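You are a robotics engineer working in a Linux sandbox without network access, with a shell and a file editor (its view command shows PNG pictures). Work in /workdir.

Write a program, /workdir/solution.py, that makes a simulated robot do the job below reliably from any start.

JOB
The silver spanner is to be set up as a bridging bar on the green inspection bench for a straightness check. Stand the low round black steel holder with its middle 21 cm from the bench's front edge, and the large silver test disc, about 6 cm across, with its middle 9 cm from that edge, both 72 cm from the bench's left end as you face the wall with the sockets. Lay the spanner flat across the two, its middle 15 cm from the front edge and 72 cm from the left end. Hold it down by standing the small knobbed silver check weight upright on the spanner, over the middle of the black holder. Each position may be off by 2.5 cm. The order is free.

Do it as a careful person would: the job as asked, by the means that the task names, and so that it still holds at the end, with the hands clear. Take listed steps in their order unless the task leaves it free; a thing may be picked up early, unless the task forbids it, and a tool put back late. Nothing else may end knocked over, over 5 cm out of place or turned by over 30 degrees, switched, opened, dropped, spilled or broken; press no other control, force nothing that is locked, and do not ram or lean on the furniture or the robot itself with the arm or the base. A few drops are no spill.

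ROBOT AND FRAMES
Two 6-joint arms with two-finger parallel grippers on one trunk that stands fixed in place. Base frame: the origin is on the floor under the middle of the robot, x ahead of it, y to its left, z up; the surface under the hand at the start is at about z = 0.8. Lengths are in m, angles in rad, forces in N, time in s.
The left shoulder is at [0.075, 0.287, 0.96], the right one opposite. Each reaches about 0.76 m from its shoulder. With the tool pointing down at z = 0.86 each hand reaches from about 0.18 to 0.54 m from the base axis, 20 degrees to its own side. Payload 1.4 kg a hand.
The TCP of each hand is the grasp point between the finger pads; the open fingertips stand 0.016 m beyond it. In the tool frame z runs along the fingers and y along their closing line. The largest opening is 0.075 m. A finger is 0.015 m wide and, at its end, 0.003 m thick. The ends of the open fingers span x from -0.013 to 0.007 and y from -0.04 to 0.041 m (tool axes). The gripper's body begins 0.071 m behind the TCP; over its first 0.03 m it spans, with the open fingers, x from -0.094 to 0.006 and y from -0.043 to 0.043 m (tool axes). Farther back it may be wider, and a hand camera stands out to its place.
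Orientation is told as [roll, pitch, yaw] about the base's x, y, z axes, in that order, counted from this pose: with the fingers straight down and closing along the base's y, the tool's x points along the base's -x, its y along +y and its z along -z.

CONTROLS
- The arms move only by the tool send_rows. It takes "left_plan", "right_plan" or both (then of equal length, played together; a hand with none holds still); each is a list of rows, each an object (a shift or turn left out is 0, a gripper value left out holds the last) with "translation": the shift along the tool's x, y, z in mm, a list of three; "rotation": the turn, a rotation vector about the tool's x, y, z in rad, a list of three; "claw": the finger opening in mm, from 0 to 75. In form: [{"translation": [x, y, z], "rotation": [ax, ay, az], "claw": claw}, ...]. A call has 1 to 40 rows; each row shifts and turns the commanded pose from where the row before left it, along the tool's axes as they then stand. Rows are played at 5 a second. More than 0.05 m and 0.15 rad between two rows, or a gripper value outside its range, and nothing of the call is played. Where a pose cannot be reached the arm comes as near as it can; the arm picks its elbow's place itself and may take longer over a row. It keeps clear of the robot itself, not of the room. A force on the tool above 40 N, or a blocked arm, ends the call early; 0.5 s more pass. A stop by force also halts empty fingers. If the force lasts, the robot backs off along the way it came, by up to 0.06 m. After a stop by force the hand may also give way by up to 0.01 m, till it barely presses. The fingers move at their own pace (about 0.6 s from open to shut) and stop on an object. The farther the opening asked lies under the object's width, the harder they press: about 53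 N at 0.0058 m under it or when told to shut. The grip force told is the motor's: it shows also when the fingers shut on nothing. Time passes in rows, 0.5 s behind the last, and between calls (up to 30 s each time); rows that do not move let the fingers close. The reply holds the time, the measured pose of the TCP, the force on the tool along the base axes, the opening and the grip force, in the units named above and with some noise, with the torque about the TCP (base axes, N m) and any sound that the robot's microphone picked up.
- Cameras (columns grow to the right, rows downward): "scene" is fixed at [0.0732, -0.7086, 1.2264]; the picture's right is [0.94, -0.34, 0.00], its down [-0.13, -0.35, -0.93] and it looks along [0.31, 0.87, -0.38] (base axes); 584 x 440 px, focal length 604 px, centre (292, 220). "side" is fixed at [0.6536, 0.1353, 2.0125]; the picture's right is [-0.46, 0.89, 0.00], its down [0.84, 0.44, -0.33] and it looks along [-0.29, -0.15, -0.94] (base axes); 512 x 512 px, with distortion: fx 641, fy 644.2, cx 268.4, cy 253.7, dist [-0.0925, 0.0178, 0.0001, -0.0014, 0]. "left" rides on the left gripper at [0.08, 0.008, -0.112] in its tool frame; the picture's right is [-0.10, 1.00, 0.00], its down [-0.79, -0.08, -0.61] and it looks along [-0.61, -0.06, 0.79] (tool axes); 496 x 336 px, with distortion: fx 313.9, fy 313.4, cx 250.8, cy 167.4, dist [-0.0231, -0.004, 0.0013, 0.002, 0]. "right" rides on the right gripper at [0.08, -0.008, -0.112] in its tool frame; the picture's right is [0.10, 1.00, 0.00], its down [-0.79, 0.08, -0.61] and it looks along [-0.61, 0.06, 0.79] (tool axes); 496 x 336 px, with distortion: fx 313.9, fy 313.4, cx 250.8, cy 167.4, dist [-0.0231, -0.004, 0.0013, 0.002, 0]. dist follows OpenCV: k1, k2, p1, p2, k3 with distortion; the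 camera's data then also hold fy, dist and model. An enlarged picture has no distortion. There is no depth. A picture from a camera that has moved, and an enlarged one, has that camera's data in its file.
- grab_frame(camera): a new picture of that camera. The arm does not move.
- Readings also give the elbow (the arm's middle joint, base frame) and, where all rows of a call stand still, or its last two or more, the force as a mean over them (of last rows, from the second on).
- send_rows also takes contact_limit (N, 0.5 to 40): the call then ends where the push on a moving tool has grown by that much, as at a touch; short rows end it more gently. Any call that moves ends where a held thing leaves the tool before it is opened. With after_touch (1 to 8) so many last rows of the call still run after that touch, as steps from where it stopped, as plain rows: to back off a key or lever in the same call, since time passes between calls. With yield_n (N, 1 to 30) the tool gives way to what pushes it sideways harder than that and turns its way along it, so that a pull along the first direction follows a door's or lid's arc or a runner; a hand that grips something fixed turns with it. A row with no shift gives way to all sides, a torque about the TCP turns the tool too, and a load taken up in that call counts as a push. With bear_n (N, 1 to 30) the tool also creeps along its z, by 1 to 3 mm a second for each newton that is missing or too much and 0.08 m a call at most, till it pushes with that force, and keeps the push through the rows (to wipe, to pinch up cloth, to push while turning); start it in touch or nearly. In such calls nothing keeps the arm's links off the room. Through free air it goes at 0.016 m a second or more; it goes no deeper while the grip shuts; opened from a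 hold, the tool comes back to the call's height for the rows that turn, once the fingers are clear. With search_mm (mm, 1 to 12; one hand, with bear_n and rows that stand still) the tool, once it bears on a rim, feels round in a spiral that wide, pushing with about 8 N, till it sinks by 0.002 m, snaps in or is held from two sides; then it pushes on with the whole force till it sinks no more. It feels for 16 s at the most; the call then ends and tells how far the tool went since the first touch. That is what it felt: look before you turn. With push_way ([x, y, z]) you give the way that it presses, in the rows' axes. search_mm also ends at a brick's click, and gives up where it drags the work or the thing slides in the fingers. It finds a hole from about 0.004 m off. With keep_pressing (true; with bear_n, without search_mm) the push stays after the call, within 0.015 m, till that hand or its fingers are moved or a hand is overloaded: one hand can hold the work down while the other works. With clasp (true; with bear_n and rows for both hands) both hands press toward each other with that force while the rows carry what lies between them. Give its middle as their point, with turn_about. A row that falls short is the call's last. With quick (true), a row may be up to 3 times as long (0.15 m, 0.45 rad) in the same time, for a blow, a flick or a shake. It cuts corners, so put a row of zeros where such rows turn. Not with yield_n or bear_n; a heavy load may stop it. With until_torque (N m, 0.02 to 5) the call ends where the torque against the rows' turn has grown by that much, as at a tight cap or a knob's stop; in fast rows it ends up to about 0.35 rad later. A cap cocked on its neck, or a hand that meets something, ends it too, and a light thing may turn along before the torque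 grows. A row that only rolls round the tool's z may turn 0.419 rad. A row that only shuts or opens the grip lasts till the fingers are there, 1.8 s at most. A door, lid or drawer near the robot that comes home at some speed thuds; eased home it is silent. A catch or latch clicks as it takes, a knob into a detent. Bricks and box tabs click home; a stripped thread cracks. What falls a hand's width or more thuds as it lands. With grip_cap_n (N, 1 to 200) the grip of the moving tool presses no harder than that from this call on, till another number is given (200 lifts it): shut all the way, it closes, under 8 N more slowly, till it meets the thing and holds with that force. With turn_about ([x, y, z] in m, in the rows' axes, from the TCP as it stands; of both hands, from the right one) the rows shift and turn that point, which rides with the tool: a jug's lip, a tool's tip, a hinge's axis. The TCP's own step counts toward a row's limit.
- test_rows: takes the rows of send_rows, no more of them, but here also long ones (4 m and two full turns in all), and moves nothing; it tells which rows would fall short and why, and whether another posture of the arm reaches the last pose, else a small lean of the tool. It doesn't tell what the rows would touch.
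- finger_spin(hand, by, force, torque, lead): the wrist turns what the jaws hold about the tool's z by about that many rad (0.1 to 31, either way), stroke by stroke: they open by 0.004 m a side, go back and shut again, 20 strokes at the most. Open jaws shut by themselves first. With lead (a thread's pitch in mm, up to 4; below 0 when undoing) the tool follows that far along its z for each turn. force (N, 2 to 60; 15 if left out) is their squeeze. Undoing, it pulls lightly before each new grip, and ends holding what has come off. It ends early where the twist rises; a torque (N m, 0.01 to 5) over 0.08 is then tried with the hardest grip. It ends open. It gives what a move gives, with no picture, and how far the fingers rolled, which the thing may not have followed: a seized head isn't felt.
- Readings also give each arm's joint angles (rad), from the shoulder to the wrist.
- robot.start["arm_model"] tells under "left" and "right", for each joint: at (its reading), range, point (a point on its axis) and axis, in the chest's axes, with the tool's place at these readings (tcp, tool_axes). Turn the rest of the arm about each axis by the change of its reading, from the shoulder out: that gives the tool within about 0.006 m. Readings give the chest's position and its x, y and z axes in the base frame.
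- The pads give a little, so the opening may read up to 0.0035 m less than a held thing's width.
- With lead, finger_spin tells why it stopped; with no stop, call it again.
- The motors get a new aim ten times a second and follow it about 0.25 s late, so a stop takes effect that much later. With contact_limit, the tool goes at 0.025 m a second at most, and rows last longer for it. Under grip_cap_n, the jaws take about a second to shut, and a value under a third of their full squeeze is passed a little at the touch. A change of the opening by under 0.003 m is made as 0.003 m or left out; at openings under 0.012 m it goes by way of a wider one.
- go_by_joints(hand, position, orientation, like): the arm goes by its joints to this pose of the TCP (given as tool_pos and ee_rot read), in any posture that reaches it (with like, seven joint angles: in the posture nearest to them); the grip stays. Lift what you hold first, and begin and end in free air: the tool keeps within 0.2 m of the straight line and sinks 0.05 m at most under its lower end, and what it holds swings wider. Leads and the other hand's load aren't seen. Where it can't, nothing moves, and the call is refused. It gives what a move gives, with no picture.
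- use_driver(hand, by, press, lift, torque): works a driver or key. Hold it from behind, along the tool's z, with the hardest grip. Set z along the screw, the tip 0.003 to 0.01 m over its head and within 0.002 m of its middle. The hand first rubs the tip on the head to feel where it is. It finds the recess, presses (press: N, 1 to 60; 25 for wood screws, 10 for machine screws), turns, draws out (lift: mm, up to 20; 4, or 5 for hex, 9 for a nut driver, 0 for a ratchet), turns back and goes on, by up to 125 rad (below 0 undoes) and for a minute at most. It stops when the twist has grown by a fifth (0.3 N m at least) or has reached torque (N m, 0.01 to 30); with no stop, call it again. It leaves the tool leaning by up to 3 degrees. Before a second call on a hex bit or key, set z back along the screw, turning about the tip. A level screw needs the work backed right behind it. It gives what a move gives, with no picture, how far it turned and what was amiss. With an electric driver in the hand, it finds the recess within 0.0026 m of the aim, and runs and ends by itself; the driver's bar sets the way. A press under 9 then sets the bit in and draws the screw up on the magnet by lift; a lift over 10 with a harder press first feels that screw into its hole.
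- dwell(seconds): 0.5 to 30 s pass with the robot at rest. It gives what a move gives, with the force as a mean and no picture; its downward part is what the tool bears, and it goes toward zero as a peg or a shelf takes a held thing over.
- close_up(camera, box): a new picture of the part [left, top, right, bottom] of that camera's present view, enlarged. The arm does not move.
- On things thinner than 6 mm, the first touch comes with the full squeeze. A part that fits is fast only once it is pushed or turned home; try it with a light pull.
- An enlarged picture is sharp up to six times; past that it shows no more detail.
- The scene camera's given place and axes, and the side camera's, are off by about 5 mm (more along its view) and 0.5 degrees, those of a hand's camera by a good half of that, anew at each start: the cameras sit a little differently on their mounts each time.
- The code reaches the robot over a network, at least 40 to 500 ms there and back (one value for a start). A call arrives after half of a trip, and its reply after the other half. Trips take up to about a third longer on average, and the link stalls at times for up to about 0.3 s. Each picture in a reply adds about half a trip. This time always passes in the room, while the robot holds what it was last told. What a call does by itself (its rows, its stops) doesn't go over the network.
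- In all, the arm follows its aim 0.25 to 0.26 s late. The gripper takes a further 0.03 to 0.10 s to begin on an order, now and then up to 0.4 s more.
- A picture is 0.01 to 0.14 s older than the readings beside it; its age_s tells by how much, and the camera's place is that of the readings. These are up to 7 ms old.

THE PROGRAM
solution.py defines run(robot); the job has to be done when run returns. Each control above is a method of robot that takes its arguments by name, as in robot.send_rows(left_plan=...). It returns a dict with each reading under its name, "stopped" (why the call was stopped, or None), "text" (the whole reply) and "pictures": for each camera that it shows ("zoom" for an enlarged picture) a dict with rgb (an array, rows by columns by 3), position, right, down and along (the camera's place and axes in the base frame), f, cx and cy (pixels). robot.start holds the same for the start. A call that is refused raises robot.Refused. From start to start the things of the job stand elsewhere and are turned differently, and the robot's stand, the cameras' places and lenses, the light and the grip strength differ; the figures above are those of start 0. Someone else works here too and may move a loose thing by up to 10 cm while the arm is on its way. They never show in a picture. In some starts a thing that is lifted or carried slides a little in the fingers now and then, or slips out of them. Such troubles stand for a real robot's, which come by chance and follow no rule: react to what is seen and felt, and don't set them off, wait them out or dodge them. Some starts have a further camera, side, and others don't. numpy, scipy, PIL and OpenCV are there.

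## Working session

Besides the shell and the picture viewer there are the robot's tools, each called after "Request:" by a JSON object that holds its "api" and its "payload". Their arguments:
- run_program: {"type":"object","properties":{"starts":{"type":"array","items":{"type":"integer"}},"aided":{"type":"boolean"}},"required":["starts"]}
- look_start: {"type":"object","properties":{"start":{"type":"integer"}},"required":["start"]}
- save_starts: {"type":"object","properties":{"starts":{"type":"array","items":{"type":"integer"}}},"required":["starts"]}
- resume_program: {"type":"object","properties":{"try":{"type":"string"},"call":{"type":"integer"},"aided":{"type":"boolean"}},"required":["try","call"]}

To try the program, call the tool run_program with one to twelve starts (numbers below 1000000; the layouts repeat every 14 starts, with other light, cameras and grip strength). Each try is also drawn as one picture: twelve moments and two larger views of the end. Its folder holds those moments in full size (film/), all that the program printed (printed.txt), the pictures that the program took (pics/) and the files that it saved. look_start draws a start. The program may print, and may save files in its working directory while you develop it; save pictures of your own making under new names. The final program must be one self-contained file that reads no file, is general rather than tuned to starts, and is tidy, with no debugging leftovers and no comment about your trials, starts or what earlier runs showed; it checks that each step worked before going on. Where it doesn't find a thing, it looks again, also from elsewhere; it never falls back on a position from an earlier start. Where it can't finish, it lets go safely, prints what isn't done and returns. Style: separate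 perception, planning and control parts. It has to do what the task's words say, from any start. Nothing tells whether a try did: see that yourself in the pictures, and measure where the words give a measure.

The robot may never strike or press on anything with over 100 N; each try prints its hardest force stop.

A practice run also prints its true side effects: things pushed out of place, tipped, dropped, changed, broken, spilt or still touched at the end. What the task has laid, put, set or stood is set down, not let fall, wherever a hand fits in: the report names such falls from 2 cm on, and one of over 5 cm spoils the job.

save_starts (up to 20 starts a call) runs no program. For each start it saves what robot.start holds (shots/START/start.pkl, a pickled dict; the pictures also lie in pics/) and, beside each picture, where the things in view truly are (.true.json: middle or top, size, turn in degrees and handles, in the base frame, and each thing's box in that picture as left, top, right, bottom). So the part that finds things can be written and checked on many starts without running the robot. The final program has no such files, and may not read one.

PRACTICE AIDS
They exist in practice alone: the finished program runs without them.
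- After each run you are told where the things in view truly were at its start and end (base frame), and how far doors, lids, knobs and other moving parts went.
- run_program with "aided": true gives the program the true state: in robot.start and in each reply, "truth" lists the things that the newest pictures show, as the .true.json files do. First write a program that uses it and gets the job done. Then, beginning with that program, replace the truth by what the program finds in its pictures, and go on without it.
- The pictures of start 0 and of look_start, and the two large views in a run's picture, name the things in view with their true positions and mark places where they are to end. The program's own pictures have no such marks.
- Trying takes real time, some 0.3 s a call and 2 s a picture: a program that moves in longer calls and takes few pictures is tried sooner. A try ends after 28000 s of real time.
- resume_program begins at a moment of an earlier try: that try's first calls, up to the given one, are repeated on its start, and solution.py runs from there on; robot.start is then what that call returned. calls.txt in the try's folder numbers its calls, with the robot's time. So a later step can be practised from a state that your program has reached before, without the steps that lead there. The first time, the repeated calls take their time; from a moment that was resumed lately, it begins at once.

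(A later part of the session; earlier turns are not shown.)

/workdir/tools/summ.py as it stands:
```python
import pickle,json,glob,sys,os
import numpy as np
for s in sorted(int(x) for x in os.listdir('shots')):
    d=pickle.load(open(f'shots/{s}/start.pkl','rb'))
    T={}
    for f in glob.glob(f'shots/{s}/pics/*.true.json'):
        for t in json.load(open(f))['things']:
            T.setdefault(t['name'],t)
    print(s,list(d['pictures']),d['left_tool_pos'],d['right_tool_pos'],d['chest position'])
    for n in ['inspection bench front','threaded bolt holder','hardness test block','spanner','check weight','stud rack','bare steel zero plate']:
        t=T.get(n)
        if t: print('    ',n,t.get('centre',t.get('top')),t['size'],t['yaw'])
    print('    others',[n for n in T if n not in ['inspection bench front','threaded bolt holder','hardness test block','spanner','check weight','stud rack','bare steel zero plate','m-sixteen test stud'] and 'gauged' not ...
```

View /workdir/tmp/m_right.png

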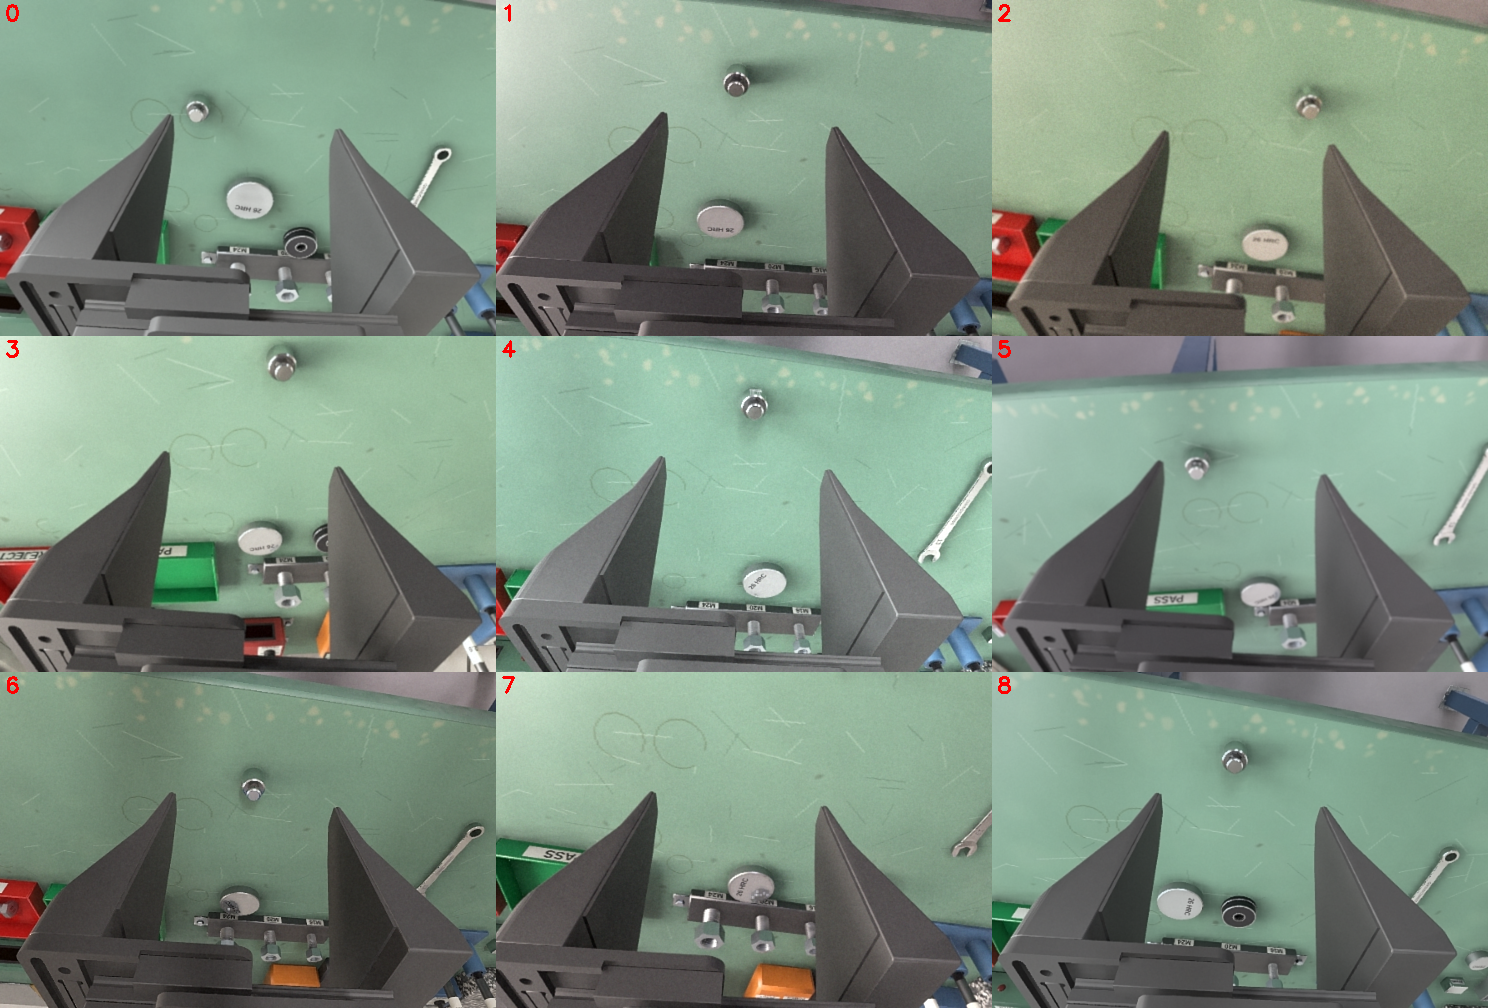

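```bash
cd /workdir; cat > tools/kin.py <<'E'
import numpy as np
from scipy.spatial.transform import Rotation as Rot
R0=np.diag([-1.,1.,-1.])
IDX=[0,1,3,4,5,6]
def rotv(v): return Rot.from_rotvec(v).as_matrix()
def rpy2R(r): return Rot.from_euler('xyz',r).as_matrix()@R0
def R2rpy(R): return Rot.from_matrix(R@R0.T).as_euler('xyz')
def tool_R(yaw,lean): return rpy2R([0,-lean,yaw])
class Arm:
    def __init__(s,start,hand):
        m=start['arm_model'][hand]
        c=np.array(start['chest position']); A=np.array(start['chest axes']).T
        s.at=np.array(m['at'])[IDX]; s.rng=np.array(m['range'])[IDX]
        s.pt=np.array(m['point'])[IDX]@A.T+c; ax=np.array(m['axis'])[IDX]@A.T; s.ax=ax/np.linalg.norm(ax,axis=1)[:,None]
        s.p=A@np.array(m['tcp'])+c; s.R=Rot.from_matrix(A@np.array(m['tool_axes']).T).as_matrix()
    def fk(s,q,full=False):
        R=np.eye(3);t=np.zeros(3);P=[];X=[]
        for i in range(6):
            P.append(R@s.pt[i]+t);X.append(R@s.ax[i])
            Ri=rotv(s.ax[i]*(q[i]-s.at[i]))
            t=t+R@(s.pt[i]-Ri@s.pt[i]);R=R@Ri
        p=R@s.p+t; Rt=R@s.R
        if full: return p,Rt,np.array(P),np.array(X)
        return p,Rt
    def jac(s,q):
        p,R,P,X=s.fk(q,True)
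        return p,R,np.vstack([np.cross(X,p-P).T,X.T])
    def ik(s,p,R,q0=None,margin=0.03,it=60):
        q=(s.at if q0 is None else q0).copy()
        for k in range(it):
            pp,RR,J=s.jac(q)
            e=np.r_[p-pp,0.2*Rot.from_matrix(R@RR.T).as_rotvec()]
            if np.linalg.norm(e)<1e-4: break
            J=J.copy();J[3:]*=0.2
            dq=np.linalg.solve(J.T@J+1e-4*np.eye(6),J.T@e)
            dq*=min(1,0.4/np.abs(dq).max())
            q=np.clip(q+dq,s.rng[:,0]+margin,s.rng[:,1]-margin)
        return q,np.linalg.norm(e)
E
cat > tmp/reach.py <<'E'
import sys;sys.path.insert(0,'tools')
from kin import *
import pickle,json,glob
for s in range(14):
    d=pickle.load(open(f'shots/{s}/start.pkl','rb'))
    T={}
    for f in glob.glob(f'shots/{s}/pics/*.true.json'):
        for t in json.load(open(f))['things']: T.setdefault(t['name'],t)
    b=np.array(T['inspection bench front']['top'])
    items={n[:6]:np.array(T[n]['centre']) for n in ['threaded bolt holder','hardness test block','spanner','check weight']}
    items['gH']=b+[0.07,0,0.01];items['gS']=b+[0.01,0,0.02];items['gD']=b+[-0.05,0,0.01]
    out=[]
    for n,p in items.items():
        o=n
        for h in ['left','right']:
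            A=Arm(d,h)
            yaw=np.arctan2(p[1]-A.pt[0][1],p[0]-A.pt[0][0])
            if n in('spanne','gS'): yaw=0
            best=None
            for lean in range(0,70,5):
                q,e=A.ik(np.array([p[0],p[1],p[2]+0.006]),tool_R(yaw,np.radians(lean)),it=25)
                if e<1e-3: best=lean;break
            o+=f' {h[0]}{best}'
        out.append(o)
    print(s,b[:2],' | '.join(out))
E
time python3 tmp/reach.py; python3 tools/summ.py | grep -c side; cat runs/003_start5/pics/000_side.json; ls runs runs/*
```

```text
0 [ 0.37 -0.05] thread l35 r20 | hardne l35 r0 | spanne l0 r25 | check  l30 r0 | gH l10 r0 | gS l0 r0 | gD l0 r0
1 [ 0.42 -0.05] thread l25 r30 | hardne l45 r10 | spanne l0 rNone | check  l15 r0 | gH l20 r5 | gS l5 r0 | gD l0 r0
2 [ 0.42 -0.1 ] thread l40 r25 | hardne l55 r15 | spanne l0 r50 | check  l20 r0 | gH l25 r0 | gS l20 r0 | gD l10 r0
3 [ 0.42 -0.05] thread l45 r25 | hardne l60 r15 | spanne l0 r40 | check  l20 r0 | gH l20 r5 | gS l10 r0 | gD l0 r0
4 [ 0.42 -0.05] thread l30 r45 | hardne l40 r25 | spanne l0 r35 | check  l5 r0 | gH l20 r5 | gS l5 r0 | gD l0 r0
5 [ 0.47 -0.1 ] thread l45 r35 | hardne lNone r30 | spanne l10 r15 | check  l55 r0 | gH l35 r10 | gS l30 r0 | gD l15 r0
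6 [ 0.47 -0.1 ] thread l45 r55 | hardne lNone r30 | spanne l10 r40 | check  l35 r0 | gH l35 r10 | gS l30 r0 | gD l15 r0
7 [ 0.37 -0.1 ] thread l20 r20 | hardne l50 r15 | spanne l0 r5 | check  l0 r0 | gH l20 r0 | gS l10 r0 | gD l0 r0
8 [ 0.42 -0.1 ] thread l45 r15 | hardne l55 r5 | spanne l0 r40 | check  l15 r0 | gH l25 r0 | gS l20 r0 | gD l10 r0
9 [ 0.37 -0.05] thread l10 r15 | hardne l60 r10 | spanne l0 r25 | check  l5 r0 | gH l10 r0 | gS l0 r0 | gD l0 r0
10 [ 0.42 -0.05] thread l25 r35 | hardne l45 r20 | spanne l0 r20 | check  l20 r0 | gH l20 r5 | gS l5 r0 | gD l0 r0
11 [ 0.42 -0.05] thread l25 r30 | hardne l50 r25 | spanne l0 rNone | check  l10 r0 | gH l20 r5 | gS l5 r0 | gD l0 r0
12 [0.47 0.  ] thread l30 r45 | hardne l50 r25 | spanne l0 r35 | check  l25 r0 | gH l20 r20 | gS l10 r10 | gD l0 r0
13 [ 0.42 -0.1 ] thread l35 r20 | hardne l55 r5 | spanne l0 r20 | check  l45 r0 | gH l25 r0 | gS l20 r0 | gD l10 r0
40
{"position": [0.6582, -0.3429, 1.702], "right": [0.7361, 0.6769, 0.0], "down": [0.6349, -0.6905, -0.3466], "along": [-0.2346, 0.2551, -0.938], "f": 524.9, "cx": 268.4, "cy": 253.7, "fy": 527.5, "dist": [-0.0925, 0.0178, 0.0001, -0.0014, 0], "model": "radial", "age_s": 0.109}runs:
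003_start5

runs/003_start5:
pics
real	0m3.712s
user	0m3.604s
sys	0m0.133s
```

View /workdir/runs/003_start5/pics/000_side.png

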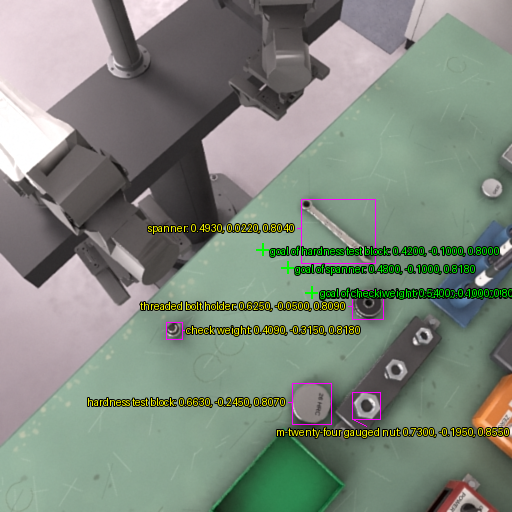

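```bash
cd /workdir; cat > tools/exp_head.py <<'E'
import numpy as np, pickle, time
from scipy.spatial.transform import Rotation as Rot
R0=np.diag([-1.,1.,-1.])
def rpy2R(r): return Rot.from_euler('xyz',r).as_matrix()@R0
def R2rpy(R): return Rot.from_matrix(R@R0.T).as_euler('xyz')
def tool_R(yaw,lean): return rpy2R([0,-np.radians(lean),np.radians(yaw)])
LOG=[]
class H:
    def __init__(s,robot,hand):
        s.r=robot;s.h=hand;s.last=robot.start;s.sync()
    def meas(s): return np.array(s.last[s.h+'_tool_pos']),rpy2R(s.last[s.h+'_ee_rot'])
    def sync(s): s.p,s.R=s.meas()
    def rows(s,p,R,step=0.04,ang=0.14,claw=None):
        rv=Rot.from_matrix(s.R.T@R).as_rotvec();d=np.asarray(p)-s.p
        n=max(1,int(np.ceil(max(np.linalg.norm(d)/step,np.linalg.norm(rv)/ang))))
        out=[];Rc=s.R
        for i in range(n):
            r={'translation':(Rc.T@d/n*1000).tolist(),'rotation':(rv/n).tolist()}
            if claw is not None: r['claw']=claw
            out.append(r);Rc=Rc@Rot.from_rotvec(rv/n).as_matrix()
        return out
    def go(s,p,R,tag='',step=0.04,still=0,claw=None,**kw):
        rows=s.rows(p,R,step,claw=claw)+[{}]*still
        t0=time.time()
        s.last=s.r.send_rows(**{s.h+'_plan':rows},**kw)
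        s.p,s.R=np.array(p,float),R
        mp,mR=s.meas()
        print(tag,s.h,'t',s.last['t'],'n',len(rows),'cmd',np.round(p,3),'err',np.round((mp-s.p)*1000,1),np.round(np.degrees(Rot.from_matrix(mR@R.T).as_rotvec()),1),'F',s.last[s.h+'_ft_force'],'w',s.last[s.h+'_width'],s.last['stopped'],list(s.last.get('pictures',{})),round(time.time()-t0,1))
        LOG.append(dict(tag=tag,hand=s.h,cmd=(s.p,s.R),reply=dict(s.last)))
        return s.last
    def pic(s,cam=None,tag=''):
        r=s.r.grab_frame(camera=cam or s.h)
        LOG.append(dict(tag=tag,hand=s.h,cmd=(s.p,s.R),reply=dict(r)))
        return r
def save(robot): pickle.dump(dict(start=dict(robot.start),log=LOG),open('log.pkl','wb'))
E
cat tools/exp_head.py - > solution.py <<'E'
def run(robot):
    T={t['name']:t for t in robot.start['truth']} if isinstance(robot.start['truth'],list) else robot.start['truth']
    print(T.keys())
    L=H(robot,'left');Rr=H(robot,'right')
    L.go([0.3,0.4,1.0],tool_R(0,0),'park')
    print(L.last['text'])
    r=Rr.go([0.35,-0.15,0.95],tool_R(0,0),'a')
    r=Rr.pic(); print(r['text'],r.keys())
    Rr.go(Rr.p,Rr.R,'still',still=3)
    Rr.go(Rr.p,Rr.R,'still',still=3)
    for p,y,l in [([0.35,-0.15,0.88],0,0),([0.42,-0.15,0.88],20,20),([0.3,-0.05,0.88],30,0),([0.3,-0.05,0.88],0,0),([0.42,0.0,0.88],0,10),([0.42,0.0,0.88],40,30),([0.3,-0.3,0.88],0,0),([0.3,-0.3,0.95],0,-15),([0.4,-0.3,0.95],-30,15),([0.35,-0.15,0.95],0,0)]:
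        Rr.go(p,tool_R(y,l),'p',still=2)
    for cam in ['side','scene']:
        pc=robot.start['pictures'][cam]
        for n in ['spanner','check weight','threaded bolt holder']:
            X=np.array(T[n]['centre'])-pc['position'];u=pc['cx']+pc['f']*X@pc['right']/(X@pc['along']);v=pc['cy']+pc['f']*X@pc['down']/(X@pc['along'])
            h=65 if n=='spanner' else 35
            r=robot.close_up(camera=cam,box=[int(u-h),int(v-h),int(u+h),int(v+h)])
            LOG.append(dict(tag='zoom',reply=dict(r)))
            print({k:(v if k!='rgb' else v.shape) for k,v in r['pictures']['zoom'].items()})
    print(r['text'])
    save(robot)
E
```

```text
(no output)
```

Request:
{"api": "run_program", "payload": {"starts": [0], "aided": true}}

```text
start 0: the program ran to its end; ended at 36 s after 21 calls; force stops 0; side effects: none; picture: runs/004_start0/film.png
truly, at the start (base frame, m): threaded bolt holder middle [0.573, -0.055, 0.809], turned -36.0 degrees; inspection bench front top [0.37, -0.05, 0.8], turned -90.0 degrees; hardness test block middle [0.496, -0.141, 0.807], turned -96.0 degrees; spanner middle [0.475, 0.092, 0.804], turned 0.0 degrees; check weight middle [0.369, -0.214, 0.818], turned 127.0 degrees; m-twenty-four gauged nut middle [0.63, -0.145, 0.855], turned -90.0 degrees; m-sixteen test stud middle [0.64, 0.113, 0.933], turned -90.0 degrees; m-twenty gauged nut middle [0.63, -0.07, 0.854], turned -90.0 degrees; m-sixteen test stud middle [0.64, 0.183, 0.933], turned -90.0 degrees; m-sixteen gauged nut middle [0.63, 0.005, 0.853], turned -90.0 degrees; m-sixteen test stud middle [0.64, 0.253, 0.933], turned -90.0 degrees; sorting tray middle [0.62, -0.34, 0.815], turned -90.0 degrees; stud rack middle [0.64, 0.183, 0.834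], turned -90.0 degrees; bare steel zero plate middle [0.56, 0.338, 0.807], turned -83.0 degrees
truly, at the end (base frame, m): threaded bolt holder middle [0.573, -0.055, 0.809], turned -36.0 degrees; inspection bench front top [0.37, -0.05, 0.8], turned -90.0 degrees; hardness test block middle [0.496, -0.141, 0.807], turned -96.0 degrees; spanner middle [0.475, 0.092, 0.804], turned 0.0 degrees; check weight middle [0.369, -0.214, 0.818], turned 127.0 degrees; m-twenty-four gauged nut middle [0.63, -0.145, 0.855], turned -90.0 degrees; m-twenty gauged nut middle [0.63, -0.07, 0.854], turned -90.0 degrees; bare steel zero plate middle [0.56, 0.338, 0.807], turned -83.0 degrees; m-sixteen hex nut middle [0.572, 0.441, 0.81], turned -67.0 degrees; m-sixteen gauged nut middle [0.63, 0.005, 0.853], turned -90.0 degrees; m-sixteen hex nut middle [0.572, 0.503, 0.81], turned -54.0 degrees; sorting tray middle [0.62, -0.34, 0.815], turned -90.0 degrees; m-sixteen hex nut middle [0.572, 0.565, 0.81], turned -38.0 degrees; sample tray middle [0.6, 0.503, 0.812], turned -90.0 degrees; m-sixteen test stud middle [0.64, 0.253, 0.933], turned -90.0 degrees; m-sixteen hex nut middle [0.628, 0.441, 0.81], turned -55.0 degrees
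1] [ 0.2 -0.5  0.3] F [-2.7, -3.1, 1.5] w 0.075 None [] 3.0
p right t 16.6 n 6 cmd [ 0.3  -0.05  0.88] err [-1.6 -0.1 -3.8] [-0.5  0.5  0.4] F [2.3, 1.6, -0.3] w 0.075 None [] 2.7
p right t 18.9 n 6 cmd [0.42 0.   0.88] err [-0.6  2.6  4.2] [ 0.6 -0.1 -0. ] F [-5.9, -4.0, -0.5] w 0.075 None [] 2.5
p right t 21.6 n 8 cmd [0.42 0.   0.88] err [ 0.1 -1.  -5.2] [-0.8  0.5 -0.5] F [4.0, 3.3, -0.9] w 0.075 None [] 3.3
p right t 24.7 n 11 cmd [ 0.3  -0.3   0.88] err [ 0.4  1.6 -0.2] [ 0.2  0.1 -0.3] F [3.1, 0.5, -0.4] w 0.075 None [] 4.1
p right t 26.5 n 4 cmd [ 0.3  -0.3   0.95] err [-1.4  0.4  0.2] [ 0.2 -0.2 -0. ] F [-3.7, -0.4, -0.9] w 0.075 None [] 2.1
p right t 29.1 n 8 cmd [ 0.4  -0.3   0.95] err [ 0.2 -0.8 -1.5] [0.4 0.7 0.2] F [3.6, -1.0, 0.9] w 0.075 None [] 2.8
p right t 31.5 n 7 cmd [ 0.35 -0.15  0.95] err [-0.5 -0.7  0. ] [-0.1 -0.6 -0.4] F [-4.3, -1.8, -1.0] w 0.075 None [] 2.8
{'position': array([0.6536, 0.1353, 2.0125]), 'right': array([-0.4618,  0.887 ,  0.    ]), 'down': array([ 0.8372,  0.4359, -0.3303]), 'along': array([-0.293 , -0.1525, -0.9439]), 'f': 2500.2, 'cx': 166.4, 'cy': -226.3, 'age_s': 0.069, 'rgb': (512, 512, 3)}
{'position': array([0.6536, 0.1353, 2.0125]), 'right': array([-0.4618,  0.887 ,  0.    ]), 'down': array([ 0.8372,  0.4359, -0.3303]), 'along': array([-0.293 , -0.1525, -0.9439]), 'f': 4664.3, 'cx': 922.2, 'cy': 246.5, 'age_s': 0.079, 'rgb': (512, 512, 3)}
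{'position': array([0.6536, 0.1353, 2.0125]), 'right': array([-0.4618,  0.887 ,  0.    ]), 'down': array([ 0.8372,  0.4359, -0.3303]), 'along': array([-0.293 , -0.1525, -0.9439]), 'f': 4630.1, 'cx': 774.8, 'cy': -700.7, 'age_s': 0.046, 'rgb': (512, 512, 3)}
{'position': array([ 0.0732, -0.7086,  1.2264]), 'right': array([ 0.942 , -0.3356,  0.    ]), 'down': array([-0.1264, -0.3547, -0.9264]), 'along': array([ 0.3109,  0.8727, -0.3765]), 'f': 2045.8, 'cx': 65.2, 'cy': 104.9, 'age_s': 0.047, 'rgb': (440, 584, 3)}
{'position': array([ 0.0732, -0.7086,  1.2264]), 'right': array([ 0.942 , -0.3356,  0.    ]), 'down': array([-0.1264, -0.3547, -0.9264]), 'along': array([ 0.3109,  0.8727, -0.3765]), 'f': 3799.4, 'cx': -336.6, 'cy': -704.0, 'age_s': 0.033, 'rgb': (440, 584, 3)}
{'position': array([ 0.0732, -0.7086,  1.2264]), 'right': array([ 0.942 , -0.3356,  0.    ]), 'down': array([-0.1264, -0.3547, -0.9264]), 'along': array([ 0.3109,  0.8727, -0.3765]), 'f': 3799.4, 'cx': -789.1, 'cy': -169.7, 'age_s': 0.084, 'rgb': (440, 584, 3)}
6.29 times; it has an f, cx and cy of its own
```

```bash
cd /workdir; ls -R runs/004_start0 | head -50; head -c 5000 runs/004_start0/printed.txt; cat runs/004_start0/calls.txt | cut -c1-150
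```

```text
runs/004_start0:
calls.txt
film
film.png
log.pkl
pics
printed.txt
solution.py

runs/004_start0/film:
00_0s.png
01_6s.png
02_6s.png
03_12s.png
04_12s.png
05_19s.png
06_19s.png
07_25s.png
08_25s.png
09_31s.png
10_31s.png
11_36s.png

runs/004_start0/pics:
000_left.json
000_left.png
000_right.json
000_right.png
000_scene.json
000_scene.png
000_side.json
000_side.png
003_right.json
003_right.png
021_zoom.json
021_zoom.png
022_zoom.json
022_zoom.png
023_zoom.json
023_zoom.png
024_zoom.json
024_zoom.png
025_zoom.json
025_zoom.png
026_zoom.json
026_zoom.png
dict_keys(['threaded bolt holder', 'inspection bench front', 'hardness test block', 'spanner', 'check weight', 'm-twenty-four gauged nut', 'm-sixteen test stud', 'm-twenty gauged nut', 'm-sixteen gauged nut', 'sorting tray', 'stud rack', 'bare steel zero plate'])
park left t 2.4 n 8 cmd [0.3 0.4 1. ] err [-1.4 -0.5 -0.3] [0.6 0.1 0.2] F [-4.4, -2.7, -3.1] w 0.075 None [] 3.1
t: 2.4
left_tool_pos: [0.2986, 0.3995, 0.9997]
left_ee_rot: [0.011, 0.002, 0.003]
left_ft_force: [-4.4, -2.7, -3.1]
left_ft_torque: [0.08, 0.02, 0.05]
left_width: 0.075
left_grip_force: 0.0
left_joint angles: [-0.333, 0.105, 0.0, 1.637, 1.398, 1.581, -0.332]
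left_elbow: [0.1051, 0.3159, 1.2231]
right_tool_pos: [0.2933, -0.1576, 1.0256]
right_ee_rot: [0.013, -0.005, 0.002]
right_ft_force: [0.0, -0.5, -0.4]
right_ft_torque: [0.01, -0.03, -0.03]
right_width: 0.075
right_grip_force: 0.0
right_joint angles: [0.469, 0.157, 0.0, 1.473, 1.501, 1.562, 0.468]
right_elbow: [0.1149, -0.272, 1.221]
left joints allow a turn about the tool's z of: [1.745, -2.443]
chest position: [-0.0001, -0.0, 0.9603]
chest axes: [[1.0, 0.0, 0.0], [0.0, 1.0, 0.0], [0.0, 0.0, 1.0]]
a right t 4.0 n 3 cmd [ 0.35 -0.15  0.95] err [-2.3  1.3  1.4] [ 0.4  0.1 -0.1] F [-5.1, -1.7, -1.5] w 0.075 None [] 2.0
taken dict_keys(['stopped', 'text', 'taken', 'truth', 'pictures'])
still right t 6.5 n 4 cmd [ 0.35 -0.15  0.95] err [-2.2  1.3  1.4] [ 0.4  0.1 -0.1] F [-3.3, -0.8, -1.6] w 0.075 None [] 2.3
still right t 8.3 n 4 cmd [ 0.35 -0.15  0.95] err [-2.1  1.3  1.4] [ 0.4 -0.  -0.1] F [-4.2, -1.2, -0.7] w 0.075 None [] 2.2
p right t 10.1 n 4 cmd [ 0.35 -0.15  0.88] err [3.  1.9 3.7] [ 0.6 -0.6 -0.1] F [0.0, 0.6, 2.0] w 0.075 None [] 2.0
p right t 12.3 n 6 cmd [ 0.42 -0.15  0.88] err [-0.9  0.6 -3.6] [-0.6  0.6 -0.1] F [2.6, 2.6, -0.8] w 0.075 None [] 2.6
p right t 14.5 n 6 cmd [ 0.3  -0.05  0.88] err [-2.5 -0.7  2.1] [ 0.2 -0.5  0.3] F [-2.7, -3.1, 1.5] w 0.075 None [] 3.0
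p right t 16.6 n 6 cmd [ 0.3  -0.05  0.88] err [-1.6 -0.1 -3.8] [-0.5  0.5  0.4] F [2.3, 1.6, -0.3] w 0.075 None [] 2.7
p right t 18.9 n 6 cmd [0.42 0.   0.88] err [-0.6  2.6  4.2] [ 0.6 -0.1 -0. ] F [-5.9, -4.0, -0.5] w 0.075 None [] 2.5
p right t 21.6 n 8 cmd [0.42 0.   0.88] err [ 0.1 -1.  -5.2] [-0.8  0.5 -0.5] F [4.0, 3.3, -0.9] w 0.075 None [] 3.3
p right t 24.7 n 11 cmd [ 0.3  -0.3   0.88] err [ 0.4  1.6 -0.2] [ 0.2  0.1 -0.3] F [3.1, 0.5, -0.4] w 0.075 None [] 4.1
p right t 26.5 n 4 cmd [ 0.3  -0.3   0.95] err [-1.4  0.4  0.2] [ 0.2 -0.2 -0. ] F [-3.7, -0.4, -0.9] w 0.075 None [] 2.1
p right t 29.1 n 8 cmd [ 0.4  -0.3   0.95] err [ 0.2 -0.8 -1.5] [0.4 0.7 0.2] F [3.6, -1.0, 0.9] w 0.075 None [] 2.8
p right t 31.5 n 7 cmd [ 0.35 -0.15  0.95] err [-0.5 -0.7  0. ] [-0.1 -0.6 -0.4] F [-4.3, -1.8, -1.0] w 0.075 None [] 2.8
{'position': array([0.6536, 0.1353, 2.0125]), 'right': array([-0.4618,  0.887 ,  0.    ]), 'down': array([ 0.8372,  0.4359, -0.3303]), 'along': array([-0.293 , -0.1525, -0.9439]), 'f': 2500.2, 'cx': 166.4, 'cy': -226.3, 'age_s': 0.069, 'rgb': (512, 512, 3)}
{'position': array([0.6536, 0.1353, 2.0125]), 'right': array([-0.4618,  0.887 ,  0.    ]), 'down': array([ 0.8372,  0.4359, -0.3303]), 'along': array([-0.293 , -0.1525, -0.9439]), 'f': 4664.3, 'cx': 922.2, 'cy': 246.5, 'age_s': 0.079, 'rgb': (512, 512, 3)}
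{'position': array([0.6536, 0.1353, 2.0125]), 'right': array([-0.4618,  0.887 ,  0.    ]), 'down': array([ 0.8372,  0.4359, -0.3303]), 'along': array([-0.293 , -0.1525, -0.9439]), 'f': 4630.1, 'cx': 774.8, 'cy': -700.7, 'age_s': 0.046, 'rgb': (512, 512, 3)}
{'position': array([ 0.0732, -0.7086,  1.2264]), 'right': array([ 0.942 , -0.3356,  0.    ]), 'down': array([-0.1264, -0.3547, -0.9264]), 'along': array([ 0.3109,  0.8727, -0.3765]), 'f': 2045.8, 'cx': 65.2, 'cy': 104.9, 'age_s': 0.047, 'rgb': (440, 584, 3)}
{'position': array([ 0.0732, -0.7086,  1.2264]), 'right': array([ 0.942 , -0.3356,  0.    ]), 'down': array([-0.1264, -0.3547, -0.9264]), 'along': array([ 0.3109,  0.8727, -0.3765]), 'f': 3799.4, 'cx': -336.6, 'cy': -704.0, 'age_s': 0.033, 'rgb': (440, 584, 3)}
{'position': array([ 0.0732, -0.7086,  1.2264]), 'right': array([ 0.942 , -0.3356,  0.    ]), 'down': array([-0.1264, -0.3547, -0.9264]), 'along': array([ 0.3109,  0.8727, -0.3765]), 'f': 3799.4, 'cx': -789.1, 'cy': -169.7, 'age_s': 0.084, 'rgb': (440, 584, 3)}
6.29 times; it has an f, cx and cy of its own
1 2.4 s send_rows
2 4.0 s send_rows
3 4.5 s grab_frame
4 6.5 s send_rows
5 8.3 s send_rows
6 10.1 s send_rows
7 12.3 s send_rows
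8 14.5 s send_rows
9 16.6 s send_rows
10 18.9 s send_rows
11 21.6 s send_rows
12 24.7 s send_rows
13 26.5 s send_rows
14 29.1 s send_rows
15 31.5 s send_rows
16 32.0 s close_up
17 32.7 s close_up
18 33.4 s close_up
19 34.1 s close_up
20 34.9 s close_up
21 35.6 s close_up
```

View /workdir/runs/004_start0/film.png

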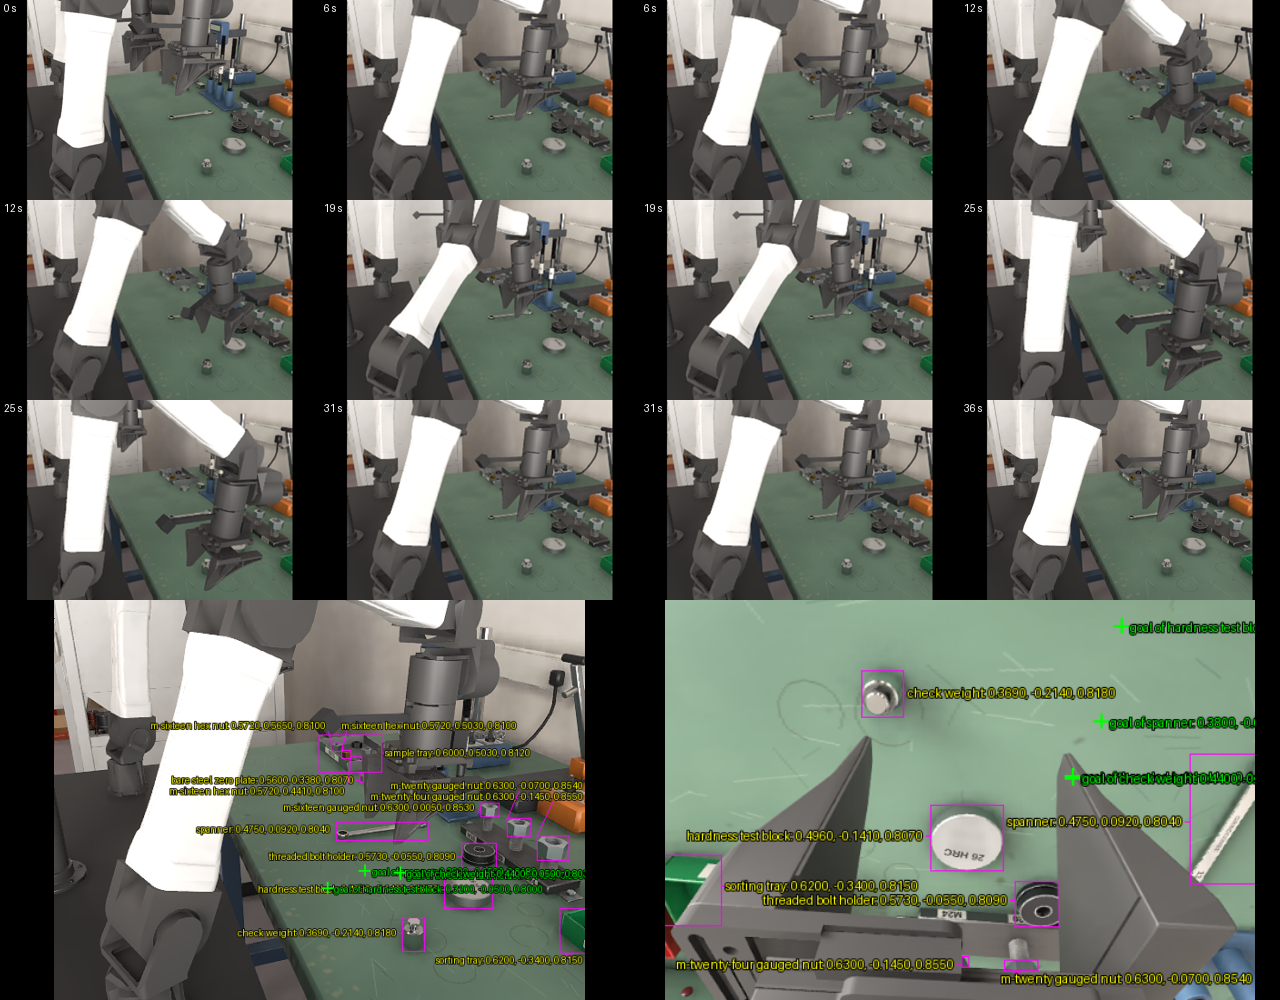

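```bash
cd /workdir; python3 -c "
import cv2,numpy as np
ims=[cv2.imread(f'runs/004_start0/pics/0{i}_zoom.png') for i in range(21,27)]
a=np.hstack(ims[:3]);b=np.hstack([i[:,36:548] for i in ims[3:]])
cv2.imwrite('tmp/a.png',np.vstack([a,b]))"
```

```text
(no output)
```

View /workdir/tmp/a.png

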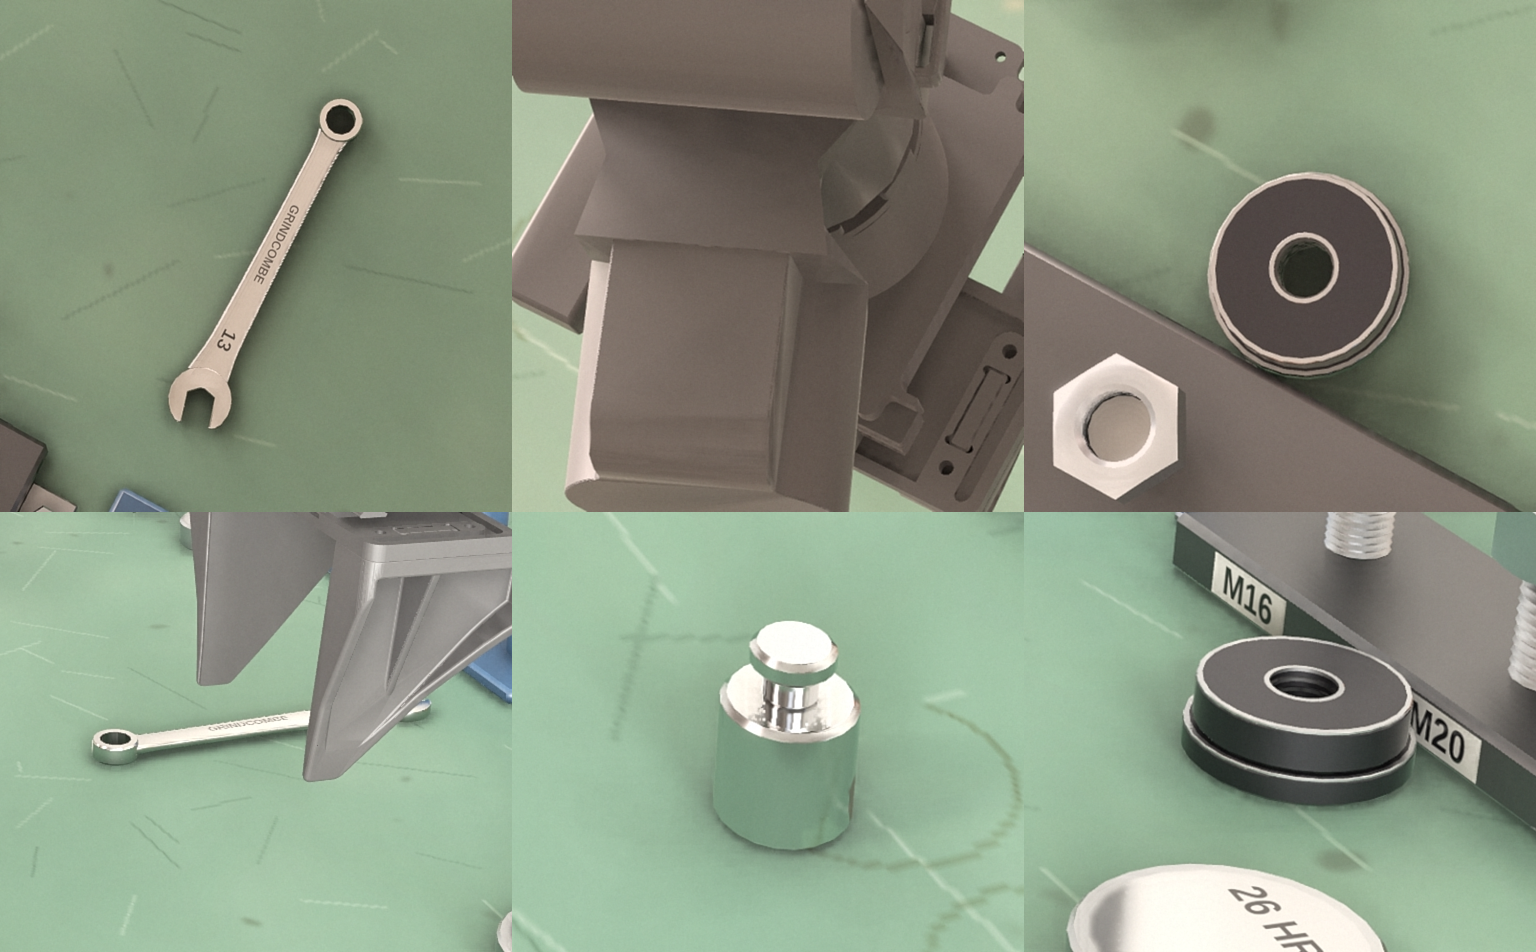

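```bash
cd /workdir; cat tools/exp_head.py - > solution.py <<'E'
def run(robot):
    T={t['name']:t for t in robot.start['truth']}
    b=np.array(T['inspection bench front']['top']) if 'inspection bench front' in T else np.array([.42,-.05,.8])
    L=H(robot,'left');Rr=H(robot,'right')
    L.go([0.25,0.45,1.05],tool_R(30,0),'park');L.go([0.1,0.55,1.05],tool_R(80,0),'park')
    Rr.go([0.25,-0.45,1.05],tool_R(-30,0),'park');Rr.go([0.1,-0.55,1.05],tool_R(-80,0),'park')
    L.pic('side','side');L.pic('scene','scene')
    for i in range(3):
        for j in range(3):
            r=robot.close_up(camera='side',box=[i*165,j*165,i*165+182,j*165+182])
            LOG.append(dict(tag='zoom',reply=dict(r)))
    rng=np.random.default_rng(int(abs(robot.start['left_tool_pos'][0])*1e4))
    for A,sg in ((L,1),(Rr,-1)):
        A.go([0.25,0.45*sg,1.05],tool_R(30*sg,0),'park')
        for k in range(18):
            while True:
                p=np.array([rng.uniform(b[0]-0.08,b[0]+0.09),sg*rng.uniform(-0.1,0.38),rng.choice([0.88,0.9,0.95,1.03])])
                d=np.hypot(p[0]-0.06,p[1]-0.3*sg); az=np.degrees(np.arctan2(p[1]-0.3*sg,p[0]-0.06))
                lean=rng.uniform(-10,35); 
                if d-0.24*np.sin(np.radians(lean))<0.42: break
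            yaw=az*rng.uniform(0,1)+rng.uniform(-20,20)
            A.go(p,tool_R(yaw,lean),'p',still=1,claw=[75,0,75,30][k%4])
            A.pic(tag='sweep')
        A.go([0.25,0.45*sg,1.05],tool_R(30*sg,0),'park');A.go([0.1,0.55*sg,1.05],tool_R(80*sg,0),'park')
    save(robot)
E
```

```text
(no output)
```

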